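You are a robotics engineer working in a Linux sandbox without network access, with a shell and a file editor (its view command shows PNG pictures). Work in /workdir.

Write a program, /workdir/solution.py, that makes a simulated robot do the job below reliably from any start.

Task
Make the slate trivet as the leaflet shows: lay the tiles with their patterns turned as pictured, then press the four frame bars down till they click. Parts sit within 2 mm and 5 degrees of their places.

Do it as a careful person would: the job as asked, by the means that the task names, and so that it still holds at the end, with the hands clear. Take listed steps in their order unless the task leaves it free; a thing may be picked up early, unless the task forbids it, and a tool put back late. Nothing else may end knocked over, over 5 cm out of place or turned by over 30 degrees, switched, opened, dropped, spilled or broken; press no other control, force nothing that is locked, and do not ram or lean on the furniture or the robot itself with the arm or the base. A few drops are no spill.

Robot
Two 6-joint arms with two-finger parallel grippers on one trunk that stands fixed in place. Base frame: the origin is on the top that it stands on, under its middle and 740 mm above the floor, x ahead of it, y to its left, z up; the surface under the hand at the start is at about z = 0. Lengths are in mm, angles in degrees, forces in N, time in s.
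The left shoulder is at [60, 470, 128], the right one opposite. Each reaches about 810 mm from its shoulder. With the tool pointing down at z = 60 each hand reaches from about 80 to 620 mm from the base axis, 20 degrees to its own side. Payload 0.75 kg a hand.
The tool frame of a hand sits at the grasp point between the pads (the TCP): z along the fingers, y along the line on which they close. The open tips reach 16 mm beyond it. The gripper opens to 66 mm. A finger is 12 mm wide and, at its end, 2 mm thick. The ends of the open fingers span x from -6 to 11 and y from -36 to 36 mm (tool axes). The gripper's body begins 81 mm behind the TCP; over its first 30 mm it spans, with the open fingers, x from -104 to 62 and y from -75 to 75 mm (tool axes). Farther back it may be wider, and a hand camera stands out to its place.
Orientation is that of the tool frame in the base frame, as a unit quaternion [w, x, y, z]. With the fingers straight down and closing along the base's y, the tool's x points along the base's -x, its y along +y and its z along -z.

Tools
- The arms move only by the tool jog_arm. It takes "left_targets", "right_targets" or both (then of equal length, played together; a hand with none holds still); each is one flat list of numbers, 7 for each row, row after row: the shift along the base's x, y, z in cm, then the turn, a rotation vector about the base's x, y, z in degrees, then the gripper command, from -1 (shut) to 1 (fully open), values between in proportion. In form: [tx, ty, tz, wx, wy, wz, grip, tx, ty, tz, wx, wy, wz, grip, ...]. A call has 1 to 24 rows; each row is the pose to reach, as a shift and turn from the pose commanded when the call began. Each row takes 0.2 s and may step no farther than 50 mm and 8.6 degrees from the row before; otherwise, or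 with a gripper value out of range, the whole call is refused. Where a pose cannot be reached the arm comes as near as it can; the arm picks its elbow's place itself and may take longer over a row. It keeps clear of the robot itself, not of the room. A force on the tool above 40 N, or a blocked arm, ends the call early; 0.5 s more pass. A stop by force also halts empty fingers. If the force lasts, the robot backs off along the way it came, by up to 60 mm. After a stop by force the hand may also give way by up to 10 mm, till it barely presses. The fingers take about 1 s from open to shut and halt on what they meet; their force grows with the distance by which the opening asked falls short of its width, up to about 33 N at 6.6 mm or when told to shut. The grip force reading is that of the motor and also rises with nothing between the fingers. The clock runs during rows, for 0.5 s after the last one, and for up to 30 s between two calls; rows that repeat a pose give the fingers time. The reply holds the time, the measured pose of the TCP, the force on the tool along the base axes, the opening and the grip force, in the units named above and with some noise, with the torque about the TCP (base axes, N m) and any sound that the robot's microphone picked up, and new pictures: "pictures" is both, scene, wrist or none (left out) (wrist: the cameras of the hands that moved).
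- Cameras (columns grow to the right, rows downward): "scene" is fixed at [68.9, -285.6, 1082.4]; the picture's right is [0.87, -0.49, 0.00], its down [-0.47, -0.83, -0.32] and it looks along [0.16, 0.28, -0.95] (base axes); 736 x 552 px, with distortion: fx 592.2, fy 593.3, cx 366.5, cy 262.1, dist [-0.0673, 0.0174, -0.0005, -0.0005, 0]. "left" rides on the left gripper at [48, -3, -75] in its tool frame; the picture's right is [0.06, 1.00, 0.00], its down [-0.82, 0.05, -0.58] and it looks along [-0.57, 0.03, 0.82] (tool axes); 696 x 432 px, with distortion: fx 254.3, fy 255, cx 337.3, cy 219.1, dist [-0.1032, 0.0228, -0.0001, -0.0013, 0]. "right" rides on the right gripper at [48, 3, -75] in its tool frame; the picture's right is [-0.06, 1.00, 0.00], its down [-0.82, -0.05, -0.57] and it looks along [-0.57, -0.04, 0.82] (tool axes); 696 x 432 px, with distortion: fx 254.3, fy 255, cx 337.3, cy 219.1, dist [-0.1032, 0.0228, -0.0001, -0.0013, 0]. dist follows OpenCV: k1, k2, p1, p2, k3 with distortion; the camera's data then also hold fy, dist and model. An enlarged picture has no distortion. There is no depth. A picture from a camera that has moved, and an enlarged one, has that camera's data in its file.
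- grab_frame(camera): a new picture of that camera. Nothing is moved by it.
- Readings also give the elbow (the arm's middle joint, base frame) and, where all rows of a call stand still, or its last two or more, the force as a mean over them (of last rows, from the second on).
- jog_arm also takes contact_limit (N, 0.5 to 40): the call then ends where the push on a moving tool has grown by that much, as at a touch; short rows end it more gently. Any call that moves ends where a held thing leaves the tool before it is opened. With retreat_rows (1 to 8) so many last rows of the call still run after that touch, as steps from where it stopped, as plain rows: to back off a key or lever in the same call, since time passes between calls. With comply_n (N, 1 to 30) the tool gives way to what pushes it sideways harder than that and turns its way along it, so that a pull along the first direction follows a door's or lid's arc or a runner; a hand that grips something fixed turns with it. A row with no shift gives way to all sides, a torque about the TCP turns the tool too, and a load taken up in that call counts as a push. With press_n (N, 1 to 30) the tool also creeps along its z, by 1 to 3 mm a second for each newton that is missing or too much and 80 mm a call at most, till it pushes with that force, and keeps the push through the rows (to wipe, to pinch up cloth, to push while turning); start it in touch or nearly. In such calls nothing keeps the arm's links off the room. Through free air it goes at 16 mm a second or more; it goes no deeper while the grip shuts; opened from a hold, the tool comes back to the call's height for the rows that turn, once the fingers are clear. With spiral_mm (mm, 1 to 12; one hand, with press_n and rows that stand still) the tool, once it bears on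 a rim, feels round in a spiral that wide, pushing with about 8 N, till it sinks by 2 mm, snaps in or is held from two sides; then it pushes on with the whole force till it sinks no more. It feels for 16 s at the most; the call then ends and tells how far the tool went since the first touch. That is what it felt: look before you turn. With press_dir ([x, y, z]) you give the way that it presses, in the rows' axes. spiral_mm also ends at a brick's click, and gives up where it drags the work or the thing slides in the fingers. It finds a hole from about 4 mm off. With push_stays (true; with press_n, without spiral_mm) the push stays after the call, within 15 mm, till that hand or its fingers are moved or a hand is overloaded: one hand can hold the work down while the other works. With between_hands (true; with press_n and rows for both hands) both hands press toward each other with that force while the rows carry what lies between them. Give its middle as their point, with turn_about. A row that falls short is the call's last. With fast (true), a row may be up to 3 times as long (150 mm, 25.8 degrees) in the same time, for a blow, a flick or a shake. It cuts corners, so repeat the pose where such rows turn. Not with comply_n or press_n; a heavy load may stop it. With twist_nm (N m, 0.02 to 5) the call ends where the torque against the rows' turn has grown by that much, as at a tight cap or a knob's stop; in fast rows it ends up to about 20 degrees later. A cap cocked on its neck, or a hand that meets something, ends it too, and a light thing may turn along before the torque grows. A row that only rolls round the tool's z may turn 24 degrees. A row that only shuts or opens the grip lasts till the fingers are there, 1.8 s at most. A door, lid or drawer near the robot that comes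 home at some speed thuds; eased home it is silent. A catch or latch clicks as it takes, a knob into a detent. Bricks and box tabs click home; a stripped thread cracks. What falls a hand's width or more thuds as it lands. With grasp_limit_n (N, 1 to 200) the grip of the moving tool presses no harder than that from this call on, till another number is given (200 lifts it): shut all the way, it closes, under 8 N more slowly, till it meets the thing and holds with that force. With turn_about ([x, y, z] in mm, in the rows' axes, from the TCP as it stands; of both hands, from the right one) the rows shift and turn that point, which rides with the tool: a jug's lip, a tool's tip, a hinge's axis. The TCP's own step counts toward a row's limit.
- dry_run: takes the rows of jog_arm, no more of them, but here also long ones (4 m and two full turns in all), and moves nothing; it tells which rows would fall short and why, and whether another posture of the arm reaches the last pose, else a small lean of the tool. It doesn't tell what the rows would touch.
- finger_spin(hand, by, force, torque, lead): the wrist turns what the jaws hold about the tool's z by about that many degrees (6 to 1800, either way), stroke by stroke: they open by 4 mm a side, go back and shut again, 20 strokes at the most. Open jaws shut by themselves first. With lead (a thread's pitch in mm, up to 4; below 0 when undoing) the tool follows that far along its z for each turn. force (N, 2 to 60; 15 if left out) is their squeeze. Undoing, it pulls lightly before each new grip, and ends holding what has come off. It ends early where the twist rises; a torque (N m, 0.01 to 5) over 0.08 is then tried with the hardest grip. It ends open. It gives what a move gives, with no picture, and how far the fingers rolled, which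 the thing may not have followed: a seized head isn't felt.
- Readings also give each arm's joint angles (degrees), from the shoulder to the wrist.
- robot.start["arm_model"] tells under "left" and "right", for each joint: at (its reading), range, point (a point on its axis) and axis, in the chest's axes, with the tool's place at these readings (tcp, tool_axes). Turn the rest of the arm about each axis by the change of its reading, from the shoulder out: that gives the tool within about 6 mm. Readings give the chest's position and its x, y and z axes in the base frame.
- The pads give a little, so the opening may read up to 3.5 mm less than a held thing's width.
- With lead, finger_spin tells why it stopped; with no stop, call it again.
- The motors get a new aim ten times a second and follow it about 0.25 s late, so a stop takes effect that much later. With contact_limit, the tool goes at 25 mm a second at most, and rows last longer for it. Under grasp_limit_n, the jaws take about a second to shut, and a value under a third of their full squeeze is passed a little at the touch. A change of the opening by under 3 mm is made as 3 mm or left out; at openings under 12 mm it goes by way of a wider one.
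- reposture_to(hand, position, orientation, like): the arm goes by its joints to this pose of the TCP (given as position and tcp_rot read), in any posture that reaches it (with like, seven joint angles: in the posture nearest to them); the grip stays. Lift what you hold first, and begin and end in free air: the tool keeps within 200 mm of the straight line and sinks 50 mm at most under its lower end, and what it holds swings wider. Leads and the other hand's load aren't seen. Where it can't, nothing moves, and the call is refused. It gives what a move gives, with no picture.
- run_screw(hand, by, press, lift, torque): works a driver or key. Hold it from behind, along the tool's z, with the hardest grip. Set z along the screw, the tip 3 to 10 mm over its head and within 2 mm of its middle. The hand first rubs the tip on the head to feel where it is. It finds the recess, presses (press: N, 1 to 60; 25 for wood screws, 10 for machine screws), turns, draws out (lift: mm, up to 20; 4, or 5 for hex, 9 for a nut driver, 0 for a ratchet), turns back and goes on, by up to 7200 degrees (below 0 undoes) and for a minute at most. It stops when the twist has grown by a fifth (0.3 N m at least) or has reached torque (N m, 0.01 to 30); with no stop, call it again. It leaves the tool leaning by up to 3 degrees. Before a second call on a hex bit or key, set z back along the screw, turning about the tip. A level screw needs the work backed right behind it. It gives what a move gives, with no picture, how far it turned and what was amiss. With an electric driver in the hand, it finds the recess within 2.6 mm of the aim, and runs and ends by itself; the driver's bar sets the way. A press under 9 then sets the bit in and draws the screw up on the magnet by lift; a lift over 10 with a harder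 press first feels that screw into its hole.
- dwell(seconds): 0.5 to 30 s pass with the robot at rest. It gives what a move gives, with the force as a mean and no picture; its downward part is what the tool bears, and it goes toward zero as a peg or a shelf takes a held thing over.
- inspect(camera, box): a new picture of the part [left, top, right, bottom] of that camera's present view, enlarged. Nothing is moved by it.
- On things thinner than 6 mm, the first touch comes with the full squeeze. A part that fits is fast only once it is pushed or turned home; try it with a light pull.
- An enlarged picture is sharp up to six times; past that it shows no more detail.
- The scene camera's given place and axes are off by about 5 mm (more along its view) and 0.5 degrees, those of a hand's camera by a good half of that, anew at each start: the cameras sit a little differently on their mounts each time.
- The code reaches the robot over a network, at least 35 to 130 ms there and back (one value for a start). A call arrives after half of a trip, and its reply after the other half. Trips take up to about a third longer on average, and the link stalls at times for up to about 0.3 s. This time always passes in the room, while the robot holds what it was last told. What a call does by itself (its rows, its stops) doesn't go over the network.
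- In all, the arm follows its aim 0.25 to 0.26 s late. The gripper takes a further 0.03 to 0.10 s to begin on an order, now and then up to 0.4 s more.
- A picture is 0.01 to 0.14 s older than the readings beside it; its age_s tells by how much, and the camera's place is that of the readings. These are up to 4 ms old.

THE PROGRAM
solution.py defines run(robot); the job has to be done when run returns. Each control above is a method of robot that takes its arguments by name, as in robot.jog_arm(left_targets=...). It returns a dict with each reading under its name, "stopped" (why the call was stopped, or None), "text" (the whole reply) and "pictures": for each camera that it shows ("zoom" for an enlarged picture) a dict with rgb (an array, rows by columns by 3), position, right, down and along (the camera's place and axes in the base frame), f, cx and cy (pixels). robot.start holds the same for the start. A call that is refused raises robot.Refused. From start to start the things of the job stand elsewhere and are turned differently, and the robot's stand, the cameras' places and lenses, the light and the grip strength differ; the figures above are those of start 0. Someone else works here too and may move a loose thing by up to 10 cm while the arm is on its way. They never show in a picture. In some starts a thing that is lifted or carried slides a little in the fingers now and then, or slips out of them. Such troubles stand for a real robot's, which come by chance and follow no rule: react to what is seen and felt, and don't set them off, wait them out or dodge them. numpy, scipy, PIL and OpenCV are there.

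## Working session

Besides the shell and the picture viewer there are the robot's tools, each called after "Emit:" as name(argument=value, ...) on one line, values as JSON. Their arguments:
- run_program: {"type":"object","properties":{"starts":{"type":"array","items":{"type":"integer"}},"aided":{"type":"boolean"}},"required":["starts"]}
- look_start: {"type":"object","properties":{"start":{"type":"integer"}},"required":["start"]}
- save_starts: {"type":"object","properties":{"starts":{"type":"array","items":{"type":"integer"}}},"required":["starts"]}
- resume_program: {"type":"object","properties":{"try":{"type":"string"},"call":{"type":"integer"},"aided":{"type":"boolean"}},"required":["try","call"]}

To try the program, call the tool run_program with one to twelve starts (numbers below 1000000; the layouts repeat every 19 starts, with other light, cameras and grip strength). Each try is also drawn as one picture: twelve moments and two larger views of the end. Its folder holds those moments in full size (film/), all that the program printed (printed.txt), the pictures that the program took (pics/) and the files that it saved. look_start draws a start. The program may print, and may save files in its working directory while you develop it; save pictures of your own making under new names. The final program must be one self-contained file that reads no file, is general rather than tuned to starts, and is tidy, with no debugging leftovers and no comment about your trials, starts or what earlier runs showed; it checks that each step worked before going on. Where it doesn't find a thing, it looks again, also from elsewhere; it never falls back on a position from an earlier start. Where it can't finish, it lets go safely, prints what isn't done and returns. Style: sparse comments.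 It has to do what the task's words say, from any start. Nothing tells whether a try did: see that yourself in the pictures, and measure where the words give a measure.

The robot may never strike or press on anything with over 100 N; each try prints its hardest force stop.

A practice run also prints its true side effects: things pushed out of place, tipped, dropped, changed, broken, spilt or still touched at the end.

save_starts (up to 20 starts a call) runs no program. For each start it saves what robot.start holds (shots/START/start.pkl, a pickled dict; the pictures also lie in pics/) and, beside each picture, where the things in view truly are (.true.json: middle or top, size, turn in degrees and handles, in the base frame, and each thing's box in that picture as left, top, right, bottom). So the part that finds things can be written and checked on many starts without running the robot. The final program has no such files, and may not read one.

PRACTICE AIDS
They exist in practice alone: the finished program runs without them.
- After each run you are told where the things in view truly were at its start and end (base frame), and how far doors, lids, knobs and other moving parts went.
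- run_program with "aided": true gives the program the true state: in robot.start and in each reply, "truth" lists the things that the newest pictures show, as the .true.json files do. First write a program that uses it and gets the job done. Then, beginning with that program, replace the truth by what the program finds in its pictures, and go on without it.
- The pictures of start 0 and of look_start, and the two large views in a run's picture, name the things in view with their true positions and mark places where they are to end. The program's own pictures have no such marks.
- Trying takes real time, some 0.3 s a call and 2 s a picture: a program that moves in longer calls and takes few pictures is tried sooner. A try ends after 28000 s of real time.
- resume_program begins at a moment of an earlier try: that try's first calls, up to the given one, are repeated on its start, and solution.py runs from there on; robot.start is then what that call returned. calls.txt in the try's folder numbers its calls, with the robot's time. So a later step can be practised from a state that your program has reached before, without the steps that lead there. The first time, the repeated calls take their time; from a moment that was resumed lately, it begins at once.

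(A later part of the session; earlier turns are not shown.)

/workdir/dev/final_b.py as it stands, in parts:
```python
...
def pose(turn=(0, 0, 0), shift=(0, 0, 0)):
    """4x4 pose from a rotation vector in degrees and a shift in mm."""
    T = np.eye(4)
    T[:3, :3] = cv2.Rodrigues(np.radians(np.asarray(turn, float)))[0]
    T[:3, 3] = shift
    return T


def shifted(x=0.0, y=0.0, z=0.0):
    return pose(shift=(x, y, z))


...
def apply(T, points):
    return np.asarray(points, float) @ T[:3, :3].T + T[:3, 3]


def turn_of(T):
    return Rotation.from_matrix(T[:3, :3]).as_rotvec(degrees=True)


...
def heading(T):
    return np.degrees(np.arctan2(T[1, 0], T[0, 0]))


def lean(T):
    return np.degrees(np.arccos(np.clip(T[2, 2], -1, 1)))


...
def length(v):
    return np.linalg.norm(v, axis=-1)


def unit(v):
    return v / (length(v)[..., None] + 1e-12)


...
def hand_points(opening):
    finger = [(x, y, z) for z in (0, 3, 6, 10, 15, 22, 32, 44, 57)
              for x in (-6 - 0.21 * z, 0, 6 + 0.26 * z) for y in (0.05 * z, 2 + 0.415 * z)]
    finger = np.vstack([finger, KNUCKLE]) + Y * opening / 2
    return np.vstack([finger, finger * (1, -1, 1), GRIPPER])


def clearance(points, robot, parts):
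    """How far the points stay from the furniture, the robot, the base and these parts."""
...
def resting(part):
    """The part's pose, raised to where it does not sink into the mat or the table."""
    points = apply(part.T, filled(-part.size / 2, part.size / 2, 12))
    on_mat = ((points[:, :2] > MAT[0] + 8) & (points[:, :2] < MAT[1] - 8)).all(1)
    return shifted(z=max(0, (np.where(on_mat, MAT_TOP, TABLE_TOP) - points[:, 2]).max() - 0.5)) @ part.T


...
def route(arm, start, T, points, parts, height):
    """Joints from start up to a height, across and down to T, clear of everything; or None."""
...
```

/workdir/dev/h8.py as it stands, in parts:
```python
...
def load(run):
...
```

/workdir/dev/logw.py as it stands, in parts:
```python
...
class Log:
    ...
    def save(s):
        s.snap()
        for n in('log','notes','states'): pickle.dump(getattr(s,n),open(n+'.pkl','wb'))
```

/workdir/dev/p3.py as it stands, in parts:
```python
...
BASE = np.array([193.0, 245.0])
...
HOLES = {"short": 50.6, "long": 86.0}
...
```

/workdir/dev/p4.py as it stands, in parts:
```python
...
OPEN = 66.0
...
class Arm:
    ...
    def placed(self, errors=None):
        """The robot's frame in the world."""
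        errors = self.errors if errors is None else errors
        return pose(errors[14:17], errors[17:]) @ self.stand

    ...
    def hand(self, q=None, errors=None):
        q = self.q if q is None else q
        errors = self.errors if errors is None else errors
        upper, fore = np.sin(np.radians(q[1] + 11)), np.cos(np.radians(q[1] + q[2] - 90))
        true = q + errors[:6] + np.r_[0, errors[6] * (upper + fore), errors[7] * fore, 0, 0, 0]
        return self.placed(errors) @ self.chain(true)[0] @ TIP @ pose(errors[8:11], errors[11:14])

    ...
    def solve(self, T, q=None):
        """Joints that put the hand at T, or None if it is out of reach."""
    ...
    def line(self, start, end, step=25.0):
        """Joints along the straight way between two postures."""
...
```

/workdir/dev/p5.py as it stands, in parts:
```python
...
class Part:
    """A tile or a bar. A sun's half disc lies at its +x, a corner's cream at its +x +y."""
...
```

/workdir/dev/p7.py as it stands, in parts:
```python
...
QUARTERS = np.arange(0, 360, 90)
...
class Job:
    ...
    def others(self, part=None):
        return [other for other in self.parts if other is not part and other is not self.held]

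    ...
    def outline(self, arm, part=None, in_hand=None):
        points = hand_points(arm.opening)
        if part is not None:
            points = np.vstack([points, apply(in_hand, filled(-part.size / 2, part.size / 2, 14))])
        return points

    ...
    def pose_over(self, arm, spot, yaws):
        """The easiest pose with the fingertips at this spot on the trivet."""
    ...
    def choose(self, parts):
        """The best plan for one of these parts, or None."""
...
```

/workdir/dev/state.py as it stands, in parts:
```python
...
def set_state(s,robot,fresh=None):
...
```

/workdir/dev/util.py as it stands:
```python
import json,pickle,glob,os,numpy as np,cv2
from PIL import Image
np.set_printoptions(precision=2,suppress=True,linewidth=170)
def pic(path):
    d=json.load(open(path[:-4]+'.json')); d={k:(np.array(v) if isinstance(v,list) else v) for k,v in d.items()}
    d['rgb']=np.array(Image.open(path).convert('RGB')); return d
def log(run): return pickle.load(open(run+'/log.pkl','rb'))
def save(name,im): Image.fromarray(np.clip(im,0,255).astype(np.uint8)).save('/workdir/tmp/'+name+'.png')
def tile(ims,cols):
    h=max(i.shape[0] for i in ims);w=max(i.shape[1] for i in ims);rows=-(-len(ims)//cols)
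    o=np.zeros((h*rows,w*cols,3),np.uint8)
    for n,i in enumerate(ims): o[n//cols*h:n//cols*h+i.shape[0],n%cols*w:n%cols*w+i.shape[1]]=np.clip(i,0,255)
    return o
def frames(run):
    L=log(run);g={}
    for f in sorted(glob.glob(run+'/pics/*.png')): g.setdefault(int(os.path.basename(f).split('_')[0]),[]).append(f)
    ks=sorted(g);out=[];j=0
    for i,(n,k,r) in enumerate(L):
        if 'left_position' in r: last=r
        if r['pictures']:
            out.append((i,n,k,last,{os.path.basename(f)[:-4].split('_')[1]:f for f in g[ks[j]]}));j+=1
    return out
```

```bash
cd /workdir/dev; cat state.py; grep -n -B6 -A6 "no clear way" ../runs/032_start*/say.txt | cut -c1-220 | head -150; for s in 98 103 104; do echo == $s; cat ../runs/031_start$s/printed.txt | head -40; done
```

```text
import pickle,copy
def get_state(j):
    ix=lambda L,x: next((i for i,y in enumerate(L) if y is x),None)
    return copy.deepcopy(dict(arms=[{k:v for k,v in a.__dict__.items() if k not in('robot','strains')} for a in j.arms],
      parts=[dict({k:v for k,v in p.__dict__.items() if k not in("place","size")},place=ix(j.places,p.place)) for p in j.parts],
      checked=[p.checked for p in j.places],active=ix(j.arms,j.active),held=ix(j.parts,j.held),in_hand=j.in_hand,
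      rest={k:v for k,v in j.__dict__.items() if k not in('robot','arms','parts','places','active','held','in_hand','set_up','survey','busy','lost')}))
def set_state(s,robot,fresh=None):
    j=Job.__new__(Job);j.robot=robot;j.places=leaflet();j.lost=[];j.arms=[];j.parts=[]
    for d in s['arms']:
        a=Arm.__new__(Arm);a.__dict__.update(d);a.robot=robot;a.strains={};a.__dict__.setdefault('sounds',Counter());a.__dict__.setdefault('gain',np.ones(3));a.rest=shifted(270,a.sign*430,220);j.arms.append(a)
    for d in s['parts']:
        p=Part(d['kind'],d['T']);p.__dict__.update({k:v for k,v in d.items() if k!='size'})
        if d['place'] is not None: p.place=j.places[d['place']];p.place.part=p
        j.parts.append(p)
    for p,c in zip(j.places,s.get('checked',[False]*16)): p.checked=c
    j.active=None if s['active'] is None else j.arms[s['active']]
    j.held=None if s['held'] is None else j.parts[s['held']];j.in_hand=s['in_hand'];j.busy,j.failed,j.surveys,j.setbacks,j.clicks=None,[],0,Counter(),0;j.__dict__.update(s['rest'])
    return j
../runs/032_start101/say.txt-453-[1276] PEGS long [-0.08  0.02  0.67 -0.01  0.02  1.42]
../runs/032_start101/say.txt-454-[1303] survey 15 Counter({'gray': 1})
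../runs/032_start101/say.txt-455-[1303] TROUBLE no long piece can be reached
../runs/032_start101/say.txt-456-[1331] survey 16 Counter({'gray': 1})
../runs/032_start101/say.txt-457-[1331] TROUBLE no long piece can be reached
../runs/032_start101/say.txt-458-[1332] TAKE long left 2.0 [-137.39  295.84   -4.25] 3 grasp [0. 0. 0.] [89.  0.  0.] 28.0 to [88.45  0.    6.  ] True
../runs/032_start101/say.txt:459:[1335] TROUBLE there is no clear way
../runs/032_start101/say.txt-460-[1341] found again long [-136.16  294.19   -4.21] [ 1.59 -0.5 ] 1 73
../runs/032_start101/say.txt-461-[1341] TAKE long left 1.5 [-136.16  294.19   -4.21] 1 grasp [  0.   0. 180.] [83. -0.  0.] 28.0 to [88.45  0.    6.  ] True
../runs/032_start101/say.txt-462-[1348]   part long 0.86 32 [ 0.06  0.34 -0.22  0.47  0.46 -0.06] [0.96 0.28 0.14 0.08 0.22 0.45]
../runs/032_start101/say.txt-463-[1351]   grasp [ 0.09 -0.19 -0.17  0.46 -0.82  0.05] [ 0.   0.2 -0.5]
../runs/032_start101/say.txt-464-[1352]   width 16.0 [ 0.09 -0.19 -0.17  0.66 -0.92  0.25] [0.  0.5 0.3]
../runs/032_start101/say.txt-465-[1357]   hold 0.82 25 [-0.01 -1.54  0.17 -1.56  0.21  2.  ] [0.4  0.69 0.15 0.09 0.08 0.41] 16.0
== 98
Setback: there is no place to look from.
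Setback: there is no place to look from.
Setback: there is no clear way.
Setback: there is no clear way.
Setback: there is no clear way.
Not done: the rust tile at [-52. -26.] is not known to be home.
== 103
Setback: there is no clear way.
== 104
Setback: there is no clear way.
Setback: there is no clear way.
```

```bash
cd /workdir/dev; cat > i1.py <<'E'
from lib import *
import sys
S=pickle.load(open('/workdir/runs/032_start101/states.pkl','rb'))
print(sorted(S)[-1], [k for k in S if 1328<k<1340])
j=set_state(S[1335],None)
arm=j.arms[0]
print(j.active.side, arm.q, arm.hand()[:3,3], heading(arm.hand()), arm.grip, arm.opening)
for p in j.parts:
    if not p.place: print(p.kind,p.T[:3,3],heading(p.T),lean(p.T))
part=[p for p in j.parts if not p.place and p.kind=='long'][0]
grasp=pose(Z*0,(89,0,0))
T=part.T@grasp
T=shifted(z=18)@T
print(T[:3,3],heading(T),arm.solve(T), arm.placed()[:3,3])
points=j.outline(arm)
height=50
def raised(P, q=None):
    for z in np.linspace(height, 22 + (height - 36) / 2, 4):
        joints = arm.solve(shifted(z=max(0, z - P[2, 3])) @ P, q)
        if joints is not None:
            return joints
    return None
first,last=raised(arm.hand(),arm.q),raised(T)
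print(first,last)
for q in arm.line(first,last): print(q,arm.hand(q)[:3,3],clearance(apply(arm.hand(q),points),arm.placed(),j.others()))
E
python3 i1.py; for s in 98 103 104; do ls ../runs/031_start$s; done; grep -n "" ../runs/031_start103/calls.txt | head -5
```

```text
1433 [1329, 1330, 1331, 1332, 1333, 1334, 1335, 1336, 1337, 1338, 1339]
left [ 33.04 -22.96 130.02   2.17  73.75  34.09] [-139.77  297.28  104.08] -1.0036265667961901 28.0 65.6
rust [-2.32 26.78  5.05] -90.76121243170581 5.1264911737939896
sun [-182.03   39.01   -7.92] 141.89448239472475 1.2612638104688556
long [-137.75  294.69   -4.16] 89.19742889465236 1.5581293017854705
sun [  0.3  -27.15   5.57] 90.74213371685342 1.7274699922928345
gray [ -1.82 -80.35  10.65] 0.19864278518087636 1.480724323860725
[-136.5   383.65   16.24] 89.19742889465236 [ 10.15 -22.16 148.19   0.54  54.02 102.33] [-378.18  -49.44  -20.68]
[ 33.04 -22.96 130.02   2.17  73.75  34.09] [ 10.15 -26.86 144.01   0.68  62.92 102.07]
[ 31.36 -23.57 131.39   2.05  72.93  39.99] [-139.5   304.48   99.58] 29.171000965538113
[ 29.64 -24.14 132.73   1.93  72.1   45.83] [-139.23  311.69   95.07] 22.898567565764196
[ 27.86 -24.67 134.03   1.81  71.27  51.62] [-138.95  318.9    90.56] 18.59497143803118
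[ 26.05 -25.15 135.3    1.68  70.42  57.38] [-138.69  326.07   86.06] 16.352340354039185
[ 24.19 -25.59 136.53   1.56  69.57  63.09] [-138.41  333.27   81.55] 16.107493713819125
[ 22.28 -25.97 137.72   1.43  68.69  68.76] [-138.14  340.46   77.05] 17.72177929891855
[ 20.34 -26.29 138.88   1.31  67.8   74.38] [-137.87  347.66   72.54] 12.509959429077227
[ 18.36 -26.55 139.99   1.18  66.88  79.98] [-137.6   354.86   68.03] 7.752935399337858
[ 16.34 -26.74 141.07   1.06  65.93  85.53] [-137.31  362.08   63.52] 4.8378011260709854
[ 14.3  -26.86 142.09   0.93  64.96  91.06] [-137.05  369.27   59.02] 3.83227217769614
[ 12.24 -26.9  143.07   0.81  63.96  96.58] [-136.78  376.45   54.52] 0.685876242946307
[ 10.15 -26.86 144.01   0.68  62.92 102.07] [-136.51  383.65   50.01] -1.3745653302728726
calls.txt
film
film.png
pics
printed.txt
solution.py
calls.txt
film
film.png
pics
printed.txt
solution.py
calls.txt
film
film.png
pics
printed.txt
solution.py
1:1 1.2 s jog_arm
2:2 1.3 s inspect
3:3 2.5 s jog_arm
4:4 2.6 s inspect
5:5 5.5 s jog_arm
```

```bash
cd /workdir/dev; cat p3.py; cat > i2.py <<'E'
from lib import *
import sys
from multiprocessing import Pool
S=pickle.load(open('/workdir/runs/032_start98/states.pkl','rb'))
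ks=sorted(S)
def test(seed):
    rng=np.random.default_rng(seed)
    j=set_state(S[ks[len(ks)//2]],None); j.held=None
    j.parts=[p for p in j.parts if p.place and p.kind=='sun']
    for pl in j.places:
        if pl.part and pl.part not in j.parts: pl.part=None
    kind=['rust','corner','long','short'][seed%4]
    while True:
        xy=rng.uniform((-230,-400),(130,400))
        if not (abs(xy)<BASE/2+60).all(): break
    p=Part(kind,pose(Z*rng.uniform(0,360),(*xy,-30)));p.T=resting(p);j.parts.append(p)
    plan=j.choose([p])
    if plan is None: return seed,kind,xy,'noplan'
    arm=plan.arm;up=unit((p.T@plan.grasp)[:3,2]*.3+Z*.7);out=[]
    for name,st in (('rest',arm.placed()@arm.rest),('mid',pose(Z*0,(0,0,40))),('mid2',pose(Z*-90*arm.sign,(0,0,40))),('survey',arm.placed() @ pose(Y * -14, (350, arm.sign * 240, 250)))):
        q=arm.solve(st)
        if q is None: continue
        arm.opening=66
        for h in (45,18):
            if route(arm,q,shifted(*up*h)@p.T@plan.grasp,j.outline(arm),j.others(),50) is None: out.append((name,h,arm.solve(shifted(*up*h)@p.T@plan.grasp) is None))
    return seed,kind,xy,out,round(plan.cost,1),turn_of(plan.grasp)
with Pool(os.cpu_count()) as P:
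    for r in P.imap(test,range(120)):
        if r[3]: print(*r)
E
nproc; time python3 i2.py
```

```text
# ---------------------------------------------------------------- the things
# World frame: origin in the middle of the base's top face, x away from the robot, z up.
# Hand frame: origin between the fingertips, z up the fingers, y along the jaws, camera at -x.

PITCH, RIB_WIDTH, RIB_TOP = 52.0, 2.45, 3.0
BASE = np.array([193.0, 245.0])
MAT_TOP, TABLE_TOP, MAT_TONE = -10.0, -22.0, (-0.17, 0.17)
MAT = np.array([(-187.0, -364.0), (112.0, 364.0)])
PEG_RADIUS, PEG_TOP, HOLE_RADIUS = 3.5, 11.0, 3.8
PEGS = {"short": (50.6, 114.4), "long": (88.45, 86.0)}
HOLES = {"short": 50.6, "long": 86.0}
TILE = np.array([48.0, 48.0, 10.0])
SIZES = {"sun": TILE, "rust": TILE, "gray": TILE, "corner": TILE,
         "short": np.array([157.0, 17.0, 12.0]), "long": np.array([243.0, 17.0, 12.0])}
SIGNS = list(itertools.product((-1, 1), repeat=2))
CORNERS = np.array(list(itertools.product((-0.5, 0.5), repeat=3)))
PEG_FEET = np.array([(a * x, b * y, 0.0) for x, y in PEGS.values() for a, b in SIGNS])


def base_edges(eye):
    found = []
    for axis, (n, m) in enumerate(((3, 4), (4, 3))):
        u, v = np.eye(3)[axis], np.eye(3)[1 - axis]
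        for i, j, s in itertools.product(range(n + 1), range(m), (-1, 1)):
            across = (i - n / 2) * PITCH + s * RIB_WIDTH / 2
            c = u * across + v * (j - (m - 1) / 2) * PITCH + Z * RIB_TOP
            facing = (eye[axis] - across) * s > 0
            found.append(edge(c - 21 * v, c + 21 * v, s * u, 10, WHITE, 0.5 if facing else 1.0))
        for s in (-1, 1):
            c, half = s * u * BASE[axis] / 2, BASE[1 - axis] / 2 - 28
            if (eye - c) @ u * s < 0:
                found.append(edge(c - half * v, c + half * v, s * u, 10, WOOD))
    for foot, s in itertools.product(PEG_FEET, (-1, 1)):
        side = s * unit(np.cross(Z, eye - foot))
        c = foot + side * PEG_RADIUS
        found.append(edge(c + Z, c + 7 * Z, side, 3, DARK))
    return np.vstack(found)


def polygon(corners, colour, step):
    corners = np.asarray(corners, float)
    return np.vstack([edge(a, b, unit(np.cross(b - a, Z)), step, colour)
                      for a, b in zip(corners, np.roll(corners, -1, 0))])


def arc(centre, radius, angles):
    return [np.add(centre, (radius * np.cos(a), radius * np.sin(a), 0)) for a in np.radians(angles)]


# The patterns end just short of the sides named with them, and stand in for those sides.
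PATTERNS = {"sun": (polygon(arc((23.2, 0, 5.3), 17.15, np.linspace(90, 270, 9)), DARK, 6), X),
            "corner": (polygon([(23.4, 23.4, 5.4), (-23.45, 23.4, 5.4), (23.4, -23.45, 5.4)], LIGHT, 6), X + Y)}


def part_edges(kind, eye):
    half, found, bordered = SIZES[kind] / 2, [], ANY
    if kind in PATTERNS:
        pattern, bordered = PATTERNS[kind]
        found.append(pattern)
    for axis, (a, b) in itertools.product(range(3), SIGNS):
        along, u, v = np.eye(3)[axis], a * np.eye(3)[(axis + 1) % 3], b * np.eye(3)[(axis + 2) % 3]
        c = (u + v) * half
        top = c[2] * eye[2] > 0
        if max(unit(eye - c) @ u, unit(eye - c) @ v) > 0.02 and not (top and c @ bordered > 0):
            reach = along * (half - 1.5)
            found.append(edge(c - reach, c + reach, u + v, 5 + half[axis] / 20, ANY,
                              1.0 if top else 0.35, top and kind not in HOLES))
    if kind in HOLES and abs(unit(eye)[2]) > 0.3:
        for s in (-1, 1):
            centre = s * HOLES[kind], 0, np.sign(eye[2]) * half[2]
            found.append(polygon(arc(centre, HOLE_RADIUS * 1.05, range(0, 360, 45)), DARK, 9))
    return np.vstack(found)


def trivet_edges(laid, eye):
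    found = [base_edges(eye)]
    for part in laid:
        pieces = part_edges(part.kind, apply(inv(part.T), eye))
        pieces = pieces[pieces[:, 12] == 1]
        pieces[:, :9] = (pieces[:, :9].reshape(-1, 3) @ part.T[:3, :3].T).reshape(-1, 9)
        pieces[:, :3] += part.T[:3, 3]
        pieces[:, 12] = 0.4
        found.append(pieces)
    return np.vstack(found)


def finger_edges(opening):
    found = []
    for s in (-1, 1):
        far, near = np.array([5.03, s * opening / 2, 0]), np.array([-5.03, s * opening / 2, 0])
        outer = near + s * 1.1 * Y
        up_far, up_outer = np.array([0.263, s * 0.051, 1]), np.array([-0.208, s * 0.415, 1])
        found += [edge(near + 0.8 * X, far - 0.8 * X, -Z, 2.4, DARK, 2.0),
                  edge(far + up_far, far + 16 * up_far, X, 3, DARK),
                  edge(outer + up_outer, outer + 19 * up_outer, -X - Z, 3, DARK)]
    return np.vstack(found)


BLADE = np.array([(-5, 0, 0), (5, 0, 0), (-5, 1.2, 0), (5, 1.2, 0),
                  (-17, 25, 57), (-17, 3, 57), (20, 2.8, 56), (20, 25, 56)], float)
KNUCKLE = np.array([(-19, 6, 58), (-21, 38, 59), (-8, 60, 76), (20, 2.8, 56), (18, 4, 85), (18, 60, 85)])


def finger_shapes(opening):
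    return [(shape + Y * opening / 2) * (1, s, 1) for shape in (BLADE, KNUCKLE) for s in (-1, 1)]
2
25 corner [-172.14 -399.75] noplan
98 long [109.72 281.06] [('rest', 45, False), ('rest', 18, False), ('survey', 45, False), ('survey', 18, False)] 2.1 [  0.   0. 180.]
real	3m4.828s
user	6m4.836s
sys	0m0.196s
```

```bash
cd /workdir/dev; cat > i3.py <<'E'
from lib import *
import sys
S=pickle.load(open('/workdir/runs/032_start98/states.pkl','rb'))
ks=sorted(S)
def mk(seed):
    rng=np.random.default_rng(seed)
    j=set_state(S[ks[len(ks)//2]],None); j.held=None
    j.parts=[p for p in j.parts if p.place and p.kind=='sun']
    for pl in j.places:
        if pl.part and pl.part not in j.parts: pl.part=None
    kind=['rust','corner','long','short'][seed%4]
    while True:
        xy=rng.uniform((-230,-400),(130,400))
        if not (abs(xy)<BASE/2+60).all(): break
    p=Part(kind,pose(Z*rng.uniform(0,360),(*xy,-30)));p.T=resting(p);j.parts.append(p)
    return j,p
j,p=mk(98)
print(j.arms[0].placed()[:3,3],heading(j.arms[0].placed()))
plan=j.choose([p]);arm=plan.arm;arm.opening=66
T=shifted(z=45)@p.T@plan.grasp
q0=arm.solve(arm.placed()@arm.rest);q1=arm.solve(shifted(z=50-T[2,3])@T)
print(q0,q1,T[:3,3],heading(T))
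for q in arm.line(q0,q1): print(q,arm.hand(q)[:3,3],clearance(apply(arm.hand(q),j.outline(arm)),arm.placed(),j.others()))
E
python3 i3.py; tail -60 ../runs/031_start98/calls.txt | awk '{printf "%s ",$0; if(NR%6==0)print ""}'
```

```text
[-329.06   50.07  -21.28] -0.321163745006898
[  9.95 -26.49 114.67   2.55  90.41  11.36] [  23.77   29.76   74.4     2.86   73.8  -128.52] [184.32 317.44  40.5 ] -154.0081790589826
[ 11.22 -24.36 114.25   2.56  88.67   6.23] [-46.43 471.88 192.21] 53.96053258674286
[ 12.37 -22.19 113.72   2.58  87.     0.99] [-36.4  465.16 186.03] 66.27667763059236
[ 13.43 -19.98 113.08   2.59  85.41  -4.36] [-26.36 458.45 179.84] 76.63746793731855
[ 14.4  -17.74 112.33   2.6   83.9   -9.8 ] [-16.33 451.73 173.65] 86.08835024919242
[ 15.28 -15.47 111.47   2.61  82.47 -15.32] [ -6.3  445.01 167.46] 96.77632573308432
[ 16.1  -13.19 110.5    2.63  81.13 -20.9 ] [  3.74 438.3  161.27] 108.68804184253395
[ 16.85 -10.9  109.42   2.64  79.89 -26.56] [ 13.77 431.59 155.11] 119.29063192056529
[ 17.54  -8.59 108.24   2.65  78.74 -32.27] [ 23.8  424.87 148.93] 125.9401454033339
[ 18.19  -6.27 106.96   2.66  77.68 -38.03] [ 33.83 418.16 142.75] 127.2137208475047
[ 18.78  -3.95 105.57   2.68  76.71 -43.84] [ 43.87 411.44 136.56] 109.78073105861898
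[ 19.34  -1.62 104.09   2.69  75.84 -49.69] [ 53.9  404.73 130.38] 101.52021153543012
[ 19.85   0.71 102.5    2.7   75.07 -55.58] [ 63.93 398.01 124.2 ] 83.4129218956133
[ 20.32   3.05 100.81   2.71  74.4  -61.51] [ 73.96 391.3  118.01] 77.69086937506175
[ 20.76   5.39  99.02   2.73  73.82 -67.48] [ 84.   384.58 111.83] 76.09093677437443
[ 21.17   7.74  97.12   2.74  73.34 -73.47] [ 94.03 377.87 105.65] 72.9822454304127
[ 21.56  10.1   95.12   2.75  72.96 -79.5 ] [104.06 371.16  99.46] 70.05723064348342
[ 21.91  12.47  93.     2.77  72.69 -85.55] [114.09 364.44  93.28] 61.90394261010953
[ 22.24  14.85  90.77   2.78  72.51 -91.63] [124.13 357.73  87.1 ] 58.41645155546414
[ 22.54  17.25  88.42   2.79  72.43 -97.73] [134.15 351.01  80.89] 54.72970376378714
[  22.83   19.67   85.93    2.81   72.47 -103.85] [144.19 344.3   74.71] 43.4848351349234
[  23.09   22.13   83.3     2.82   72.62 -109.99] [154.22 337.58  68.54] 33.26203323113714
[  23.33   24.62   80.51    2.83   72.88 -116.15] [164.25 330.87  62.36] 21.09415320823294
[  23.56   27.16   77.55    2.85   73.27 -122.33] [174.29 324.15  56.18] 9.97396150994149
[  23.77   29.76   74.4     2.86   73.8  -128.52] [184.32 317.44  50.  ] -0.04331517157339704
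902 1823.1 s jog_arm 903 1824.5 s jog_arm 904 1826.0 s jog_arm 905 1827.6 s jog_arm 906 1829.2 s jog_arm 907 1830.9 s jog_arm 
908 1832.5 s jog_arm 909 1833.7 s jog_arm 910 1835.2 s jog_arm 911 1837.2 s jog_arm 912 1837.3 s inspect 913 1840.3 s jog_arm 
914 1841.8 s jog_arm 915 1841.9 s inspect 916 1846.8 s jog_arm 917 1846.9 s inspect 918 1849.4 s jog_arm 919 1849.5 s inspect 
920 1854.5 s jog_arm 921 1854.7 s inspect 922 1857.2 s jog_arm 923 1857.4 s inspect 924 1862.4 s jog_arm 925 1862.5 s inspect 
926 1865.1 s jog_arm 927 1865.2 s inspect 928 1870.2 s jog_arm 929 1870.3 s inspect 930 1873.3 s jog_arm 931 1873.4 s inspect 
932 1878.5 s jog_arm 933 1883.1 s jog_arm 934 1885.8 s jog_arm 935 1885.9 s inspect 936 1888.5 s jog_arm 937 1888.6 s inspect 
938 1893.8 s jog_arm 939 1898.5 s jog_arm 940 1901.1 s jog_arm 941 1901.2 s inspect 942 1903.7 s jog_arm 943 1903.9 s inspect 
944 1908.8 s jog_arm 945 1910.2 s jog_arm 946 1911.7 s jog_arm 947 1911.8 s inspect 948 1914.5 s jog_arm 949 1914.7 s inspect 
950 1919.8 s jog_arm 951 1923.5 s jog_arm 952 1923.6 s inspect 953 1926.2 s jog_arm 954 1927.7 s jog_arm 955 1927.8 s inspect 
956 1932.9 s jog_arm 957 1937.6 s jog_arm 958 1940.2 s jog_arm 959 1940.3 s inspect 960 1945.3 s jog_arm 961 1947.6 s jog_arm 
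```

View /workdir/runs/031_start98/film.png

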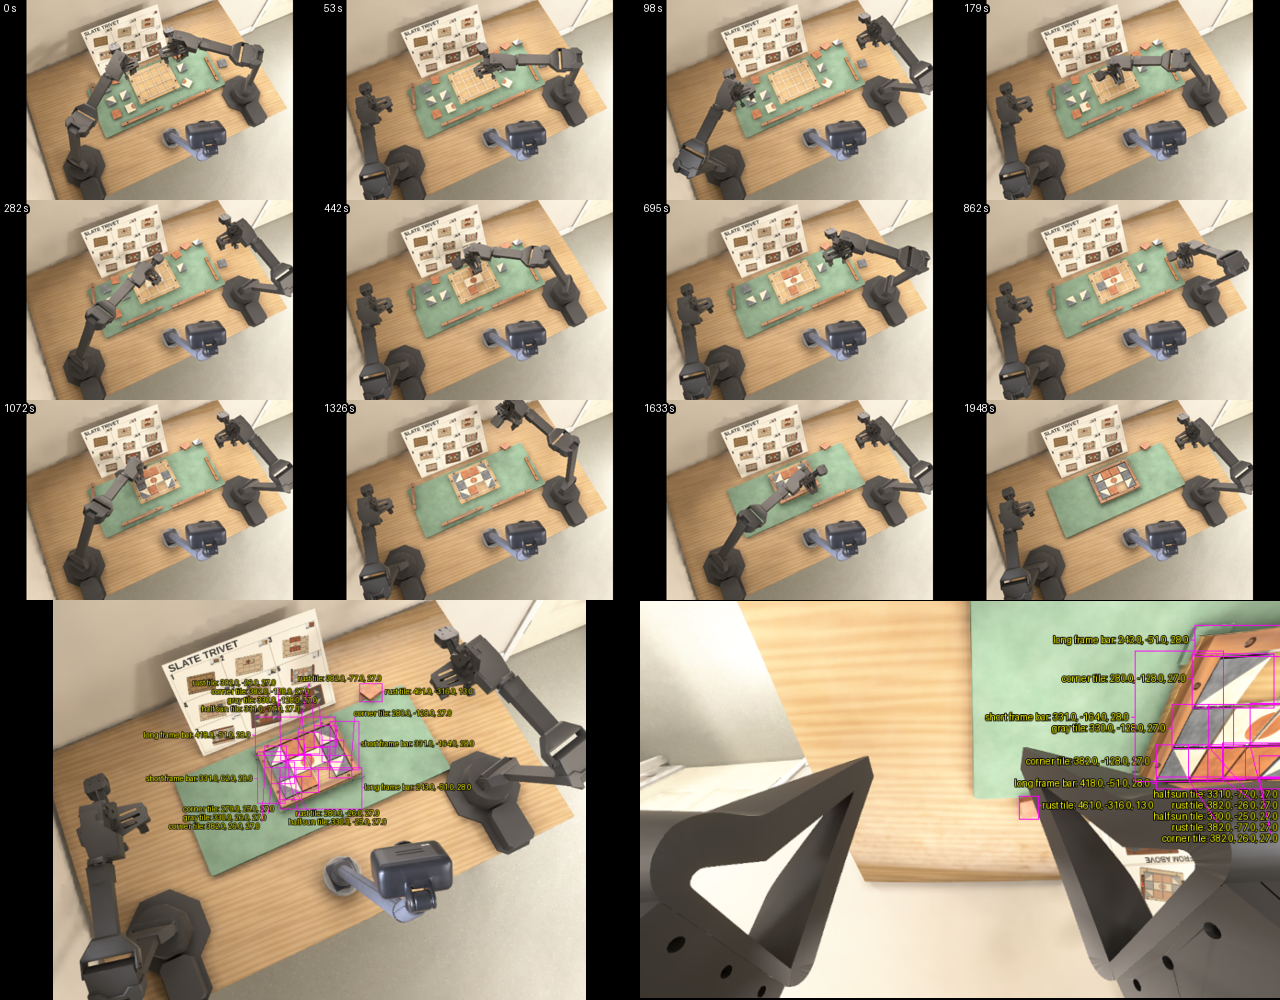

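```bash
cd /workdir/dev; cat > i4.py <<'E'
from lib import *
import sys
from multiprocessing import Pool
S=pickle.load(open('/workdir/runs/032_start98/states.pkl','rb'))
ks=sorted(S)
def test(seed):
    rng=np.random.default_rng(seed)
    j=set_state(S[ks[len(ks)//2]],None); j.held=None
    j.parts=[p for p in j.parts if p.place and p.kind=='sun']
    for pl in j.places:
        if pl.part and pl.part not in j.parts: pl.part=None
    kind=['rust','corner'][seed%2]
    xy=np.array([rng.uniform(116,134),rng.uniform(250,290)*(-1 if seed%4<2 else 1)])
    p=Part(kind,pose(Y*rng.uniform(8,18),(*xy,-30))@pose(Z*rng.uniform(0,360)));p.T=resting(p);j.parts.append(p)
    plan=j.choose([p])
    if plan is None: return seed,kind,xy,'noplan'
    arm=plan.arm;up=unit((p.T@plan.grasp)[:3,2]*.3+Z*.7);out=[]
    for name,st in (('rest',arm.placed()@arm.rest),('mid',pose(Z*0,(0,0,40))),('mid2',pose(Z*-90*arm.sign,(0,0,40))),('survey',arm.placed() @ pose(Y * -14, (350, arm.sign * 240, 250)))):
        q=arm.solve(st)
        if q is None: continue
        arm.opening=arm.grip=66
        for h in (45,):
            T=shifted(*up*h)@p.T@plan.grasp
            if route(arm,q,T,j.outline(arm),j.others(),50) is None: out.append((name,h,arm.solve(T) is None,round(clearance(apply(shifted(z=max(0,50-T[2,3]))@T,j.outline(arm)),arm.placed(),j.others()),1)))
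    return seed,kind,xy,out,round(plan.cost,1),turn_of(plan.grasp),bool(plan.place)
with Pool(os.cpu_count()) as P:
    for r in P.imap(test,range(40)):
        if r[3]: print(*r)
E
time python3 i4.py
```

```text
real	0m48.838s
user	1m36.088s
sys	0m0.132s
```

```bash
cd /workdir/dev; cat > i5.py <<'E'
from lib import *
import sys
from multiprocessing import Pool
S=pickle.load(open('/workdir/runs/032_start98/states.pkl','rb'))
ks=sorted(S)
j=set_state(S[ks[len(ks)//2]],None); j.held=None
def lookpose(arm,xy,height,yaws):
    for back, pitch, yaw in itertools.product((0, 40, 80), (0, -15), yaws):
        aim = pose(Z * yaw, (*xy, 0)) @ pose(Y * pitch) @ shifted(10 - 0.12 * height - back, 0, height)
        if arm.solve(aim) is None or clearance(apply(aim, hand_points(OPEN)), arm.placed(), []) < 5:
            continue
        return aim
def test(seed):
    rng=np.random.default_rng(seed)
    arm=j.arms[seed%2];arm.opening=arm.grip=66
    def some():
        while True:
            k=rng.integers(5)
            if k==0: return 'rest',arm.placed()@arm.rest
            if k==1:
                y,z=((240, 250), (190, 260), (290, 265))[rng.integers(3)];x,pitch=((220, 26), (235, 3), (315, 0), (350, -14))[rng.integers(4)]
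                return f'survey {x} {y}',arm.placed() @ pose(Y * pitch, (x, arm.sign * y, z))
            if k==2:
                xy=rng.uniform((-200,-100),(130,380))*(1,arm.sign);h,t=((150,0),(210,180))[rng.integers(2)]
                T=lookpose(arm,xy,h,[-arm.sign * (t + more) for more in (0, 45, 90, -45)])
                if T is not None: return f'around {xy.round()} {h}',T
            if k==3:
                xy=rng.uniform((-200,-100),(130,380))*(1,arm.sign)
                T=lookpose(arm,xy,105,[rng.uniform(0,360)])
                if T is not None: return f'bar {xy.round()}',T
            if k==4:
                try: return 'over',shifted(z=30)@j.pose_over(arm,j.places[rng.integers(12)].T[:3,3]+5*Z,[QUARTERS[rng.integers(4)]])
                except Trouble: pass
    (a,A),(b,B)=some(),some()
    q=arm.solve(A)
    if q is None: return ('unreach',a)
    if route(arm,q,B,j.outline(arm),j.others(),50) is None: return seed,arm.side,a,A[:3,3].round(),round(heading(A)),q.round(),'->',b,B[:3,3].round(),round(heading(B)),arm.solve(B)
if __name__=='__main__':
  with Pool(os.cpu_count()) as P:
    for r in P.imap(test,range(1200),20):
        if r: print(*r)
E
time python3 i5.py
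```

```text
real	0m59.244s
user	1m56.408s
sys	0m0.117s
```

```bash
cd /workdir/runs/031_start98; ls pics | wc -l; ls pics | head -5; python3 - <<'E'
import json,glob,re
calls={int(l.split()[0]):l.split()[1] for l in open('calls.txt')}
for f in sorted(glob.glob('pics/*.json')):
    d=json.load(open(f))
    if 'position' in d and d['position'][0]>370 and d['position'][1]<-230 and d['position'][2]<260:
        print(f,[round(x) for x in d['position']],[round(x,2) for x in d['along']],[round(x,2) for x in d['right']])
E
```

```text
536
000_left.json
000_left.png
000_right.json
000_right.png
000_scene.json
pics/625_zoom.json [462, -394, 155] [0.16, 0.01, -0.99] [-0.1, 1.0, -0.01]
pics/627_zoom.json [452, -392, 131] [0.2, 0.0, -0.98] [-0.07, 1.0, -0.01]
pics/683_zoom.json [394, -345, 130] [0.72, 0.29, -0.64] [-0.34, 0.94, 0.04]
pics/685_zoom.json [413, -313, 260] [0.6, -0.0, -0.8] [-0.04, 1.0, -0.04]
pics/694_zoom.json [494, -316, 151] [-0.21, -0.24, -0.95] [0.9, 0.33, -0.28]
pics/709_zoom.json [494, -318, 150] [-0.21, -0.22, -0.95] [0.9, 0.33, -0.27]
pics/722_zoom.json [493, -318, 151] [-0.21, -0.22, -0.95] [0.9, 0.34, -0.27]
```

```bash
cd /workdir/runs/031_start98; sed -n 680,730p calls.txt | awk '{printf "%s | ",$0; if(NR%6==0)print ""}'; python3 - <<'E'
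from PIL import Image
fs=['683','685','694','709','722']
W=Image.new('RGB',(1500,660))
for i,f in enumerate(fs):
    im=Image.open(f'pics/{f}_zoom.png');im.thumbnail((500,330));W.paste(im,(i%3*500,i//3*330))
W.save('/workdir/tmp/s98.png')
E
```

```text
680 1348.5 s inspect | 681 1350.8 s jog_arm | 682 1350.9 s inspect | 683 1355.9 s jog_arm | 684 1360.6 s jog_arm | 685 1363.3 s jog_arm | 
686 1363.4 s inspect | 687 1366.1 s jog_arm | 688 1366.2 s inspect | 689 1371.2 s jog_arm | 690 1375.9 s jog_arm | 691 1378.5 s jog_arm | 
692 1378.6 s inspect | 693 1381.1 s jog_arm | 694 1382.5 s jog_arm | 695 1382.7 s inspect | 696 1387.6 s jog_arm | 697 1387.7 s inspect | 
698 1390.2 s jog_arm | 699 1390.4 s inspect | 700 1395.2 s jog_arm | 701 1395.4 s inspect | 702 1398.2 s jog_arm | 703 1398.4 s inspect | 
704 1403.5 s jog_arm | 705 1408.2 s jog_arm | 706 1410.7 s jog_arm | 707 1410.8 s inspect | 708 1418.8 s jog_arm | 709 1423.4 s jog_arm | 
710 1424.3 s jog_arm | 711 1424.4 s inspect | 712 1430.0 s jog_arm | 713 1431.0 s jog_arm | 714 1432.4 s jog_arm | 715 1432.6 s inspect | 
716 1434.4 s jog_arm | 717 1435.9 s jog_arm | 718 1437.3 s jog_arm | 719 1442.0 s jog_arm | 720 1442.8 s jog_arm | 721 1444.3 s jog_arm | 
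722 1444.4 s inspect | 723 1445.9 s jog_arm | 724 1446.0 s inspect | 725 1447.8 s jog_arm | 726 1449.5 s jog_arm | 727 1451.1 s jog_arm | 
728 1452.8 s jog_arm | 729 1460.6 s jog_arm | 730 1460.7 s inspect | 
```

View /workdir/tmp/s98.png

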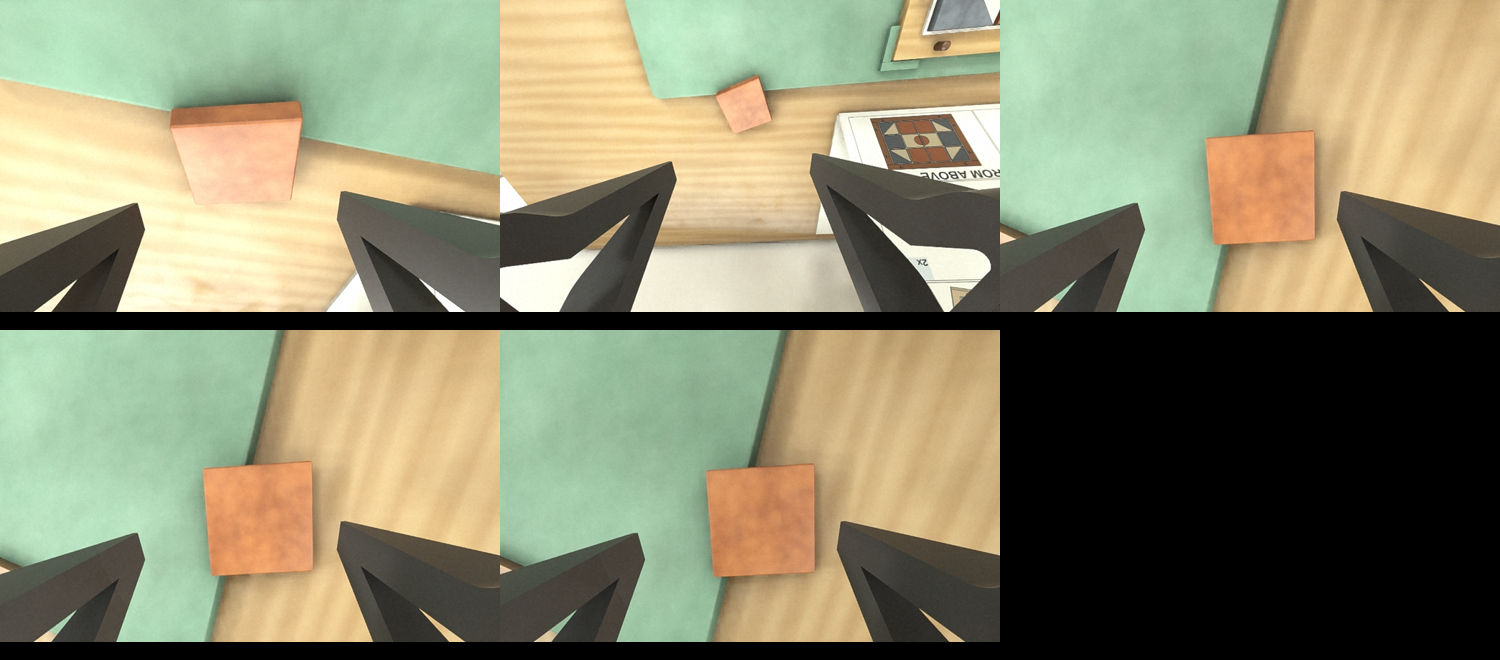

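```bash
cd /workdir/dev; cat > i4.py <<'E'
from lib import *
import sys
from multiprocessing import Pool
S=pickle.load(open('/workdir/runs/032_start98/states.pkl','rb'))
ks=sorted(S)
def test(seed):
    rng=np.random.default_rng(seed)
    j=set_state(S[ks[-1]],None); j.held=None;j.failed=[]
    j.parts=[p for p in j.parts if p.place and p.kind not in HOLES and length(p.T[:2,3]-(-52,-26))>10]
    for pl in j.places:
        if pl.part and pl.part not in j.parts: pl.part=None
    kind='rust'
    xy=np.array([rng.uniform(120,134),-rng.uniform(255,275)])
    p=Part(kind,pose(Y*rng.uniform(8,22),(*xy,-30))@pose(Z*rng.uniform(-25,25)));p.T=resting(p);j.parts.append(p)
    plan=j.choose([p])
    if plan is None: return seed,kind,xy,'noplan'
    arm=plan.arm;up=unit((p.T@plan.grasp)[:3,2]*.3+Z*.7);out=[]
    for name,st in (('rest',arm.placed()@arm.rest),('mid',pose(Z*0,(0,0,40))),('look',pose(Z*-70,(*xy,150))),('look',pose(Z*110,(*xy,150))),('look',pose(Z*-110,(*xy,150))),('look',pose(Z*70,(*xy,150)))):
        q=arm.solve(st)
        if q is None: continue
        arm.opening=arm.grip=66
        for h in (45,18):
            T=shifted(*up*h)@p.T@plan.grasp
            if route(arm,q,T,j.outline(arm),j.others(),50) is None: out.append((name,h,arm.solve(T) is None,round(clearance(apply(shifted(z=max(0,50-T[2,3]))@T,j.outline(arm)),arm.placed(),j.others()),1)))
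    return seed,kind,xy,out,round(plan.cost,1),turn_of(plan.grasp),bool(plan.place)
with Pool(os.cpu_count()) as P:
    for r in P.imap(test,range(40)):
        if r[3]: print(*r)
E
time python3 i4.py
```

```text
real	1m8.527s
user	2m12.150s
sys	0m0.142s
```

```bash
cd /workdir/runs/031_start98; python3 - <<'E'
import json,glob,re
for f in sorted(glob.glob('pics/*.json')):
    d=json.load(open(f));n=int(f[5:8])
    if 615<n<745: print(f,[round(x) for x in d['position']],[round(x,2) for x in d['along']],[round(x,2) for x in d['right']],{k:v for k,v in d.items() if k in('time_s','box','f')})
E
python3 -c "
import json;print(json.load(open('/workdir/runs/031_start98/pics/694_zoom.json')))"; python3 -c "
import pickle;s=pickle.load(open('/workdir/shots/3/start.pkl','rb'));print(s['arm_model']['right']['range'])"
```

```text
pics/616_zoom.json [384, -20, 155] [-0.07, 0.54, -0.84] [-1.0, -0.09, 0.03] {'f': 418.5}
pics/620_zoom.json [432, 28, 161] [-0.6, -0.11, -0.79] [0.1, -0.99, 0.06] {'f': 418.5}
pics/625_zoom.json [462, -394, 155] [0.16, 0.01, -0.99] [-0.1, 1.0, -0.01] {'f': 418.5}
pics/627_zoom.json [452, -392, 131] [0.2, 0.0, -0.98] [-0.07, 1.0, -0.01] {'f': 418.5}
pics/634_zoom.json [388, -163, 146] [0.01, 0.52, -0.85] [-1.0, -0.07, -0.05] {'f': 418.5}
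pics/637_zoom.json [385, -168, 134] [0.03, 0.54, -0.84] [-1.0, -0.06, -0.07] {'f': 418.5}
pics/649_zoom.json [385, -167, 158] [-0.01, 0.56, -0.83] [-1.0, -0.06, -0.03] {'f': 418.5}
pics/651_zoom.json [336, -128, 155] [0.61, 0.03, -0.79] [-0.06, 1.0, -0.01] {'f': 418.5}
pics/654_zoom.json [224, -293, 367] [0.19, 0.01, -0.98] [-0.03, 1.0, 0.01] {'f': 463.8}
pics/655_zoom.json [224, -293, 367] [0.19, 0.01, -0.98] [-0.03, 1.0, 0.01] {'f': 458.4}
pics/657_zoom.json [201, -294, 354] [0.56, 0.02, -0.83] [-0.05, 1.0, -0.01] {'f': 463.8}
pics/658_zoom.json [200, -294, 354] [0.56, 0.02, -0.83] [-0.05, 1.0, -0.01] {'f': 458.4}
pics/660_zoom.json [276, -293, 350] [0.58, 0.01, -0.81] [-0.05, 1.0, -0.03] {'f': 463.8}
pics/661_zoom.json [276, -293, 350] [0.58, 0.01, -0.81] [-0.05, 1.0, -0.03] {'f': 458.4}
pics/663_zoom.json [288, -295, 341] [0.77, 0.02, -0.64] [-0.05, 1.0, -0.03] {'f': 463.8}
pics/664_zoom.json [288, -295, 341] [0.77, 0.02, -0.64] [-0.05, 1.0, -0.03] {'f': 458.4}
pics/668_zoom.json [221, 278, 361] [0.15, 0.01, -0.99] [-0.09, 1.0, -0.0] {'f': 463.8}
pics/669_zoom.json [221, 278, 361] [0.15, 0.01, -0.99] [-0.09, 1.0, -0.0] {'f': 458.4}
pics/671_zoom.json [196, 284, 360] [0.53, -0.01, -0.85] [-0.07, 1.0, -0.06] {'f': 463.8}
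pics/672_zoom.json [196, 284, 360] [0.53, -0.01, -0.85] [-0.07, 1.0, -0.06] {'f': 458.4}
pics/674_zoom.json [272, 281, 350] [0.56, 0.0, -0.83] [-0.08, 1.0, -0.05] {'f': 463.8}
pics/675_zoom.json [272, 281, 350] [0.56, 0.0, -0.83] [-0.08, 1.0, -0.05] {'f': 458.4}
pics/677_zoom.json [286, 282, 344] [0.75, 0.0, -0.66] [-0.07, 0.99, -0.08] {'f': 463.8}
pics/678_zoom.json [286, 282, 344] [0.75, 0.0, -0.66] [-0.07, 0.99, -0.08] {'f': 458.4}
pics/683_zoom.json [394, -345, 130] [0.72, 0.29, -0.64] [-0.34, 0.94, 0.04] {'f': 418.5}
pics/685_zoom.json [413, -313, 260] [0.6, -0.0, -0.8] [-0.04, 1.0, -0.04] {'f': 289.7}
pics/688_zoom.json [526, -309, 319] [-0.57, -0.07, -0.82] [0.04, -1.0, 0.06] {'f': 289.7}
pics/694_zoom.json [494, -316, 151] [-0.21, -0.24, -0.95] [0.9, 0.33, -0.28] {'f': 418.5}
pics/699_zoom.json [410, -315, 260] [0.58, 0.02, -0.81] [-0.05, 1.0, -0.01] {'f': 289.7}
pics/702_zoom.json [524, -308, 322] [-0.57, -0.07, -0.82] [0.04, -1.0, 0.06] {'f': 289.7}
pics/709_zoom.json [494, -318, 150] [-0.21, -0.22, -0.95] [0.9, 0.33, -0.27] {'f': 418.5}
pics/713_zoom.json [410, -316, 260] [0.58, 0.03, -0.81] [-0.06, 1.0, -0.01] {'f': 289.7}
pics/716_zoom.json [524, -308, 322] [-0.57, -0.07, -0.82] [0.04, -1.0, 0.06] {'f': 289.7}
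pics/722_zoom.json [493, -318, 151] [-0.21, -0.22, -0.95] [0.9, 0.34, -0.27] {'f': 418.5}
pics/726_zoom.json [410, -317, 260] [0.58, 0.02, -0.81] [-0.05, 1.0, -0.02] {'f': 289.7}
pics/730_zoom.json [523, -306, 323] [-0.57, -0.07, -0.82] [0.05, -1.0, 0.06] {'f': 289.7}
pics/733_zoom.json [376, -121, 155] [-0.55, -0.05, -0.83] [0.06, -1.0, 0.02] {'f': 418.5}
pics/735_zoom.json [334, -170, 154] [-0.02, 0.59, -0.81] [-1.0, -0.06, -0.02] {'f': 418.5}
pics/737_zoom.json [334, -116, 157] [-0.01, 0.57, -0.82] [-1.0, -0.06, -0.03] {'f': 418.5}
pics/739_zoom.json [375, -66, 158] [-0.54, -0.06, -0.84] [0.06, -1.0, 0.04] {'f': 418.5}
pics/741_zoom.json [426, -70, 159] [-0.55, -0.04, -0.84] [0.06, -1.0, 0.01] {'f': 418.5}
{'position': [493.6, -316.5, 150.7], 'right': [0.9, 0.3328, -0.2814], 'down': [0.3821, -0.913, 0.1425], 'along': [-0.2095, -0.2358, -0.949], 'f': 418.5, 'cx': 340.8, 'cy': 366.3, 'age_s': 0.043}
[[-175.0, 175.0], [-104.0, 70.0], [0.0, 0.0], [2.0, 178.0], [-175.0, 175.0], [-105.0, 126.0], [-175.0, 175.0]]
```

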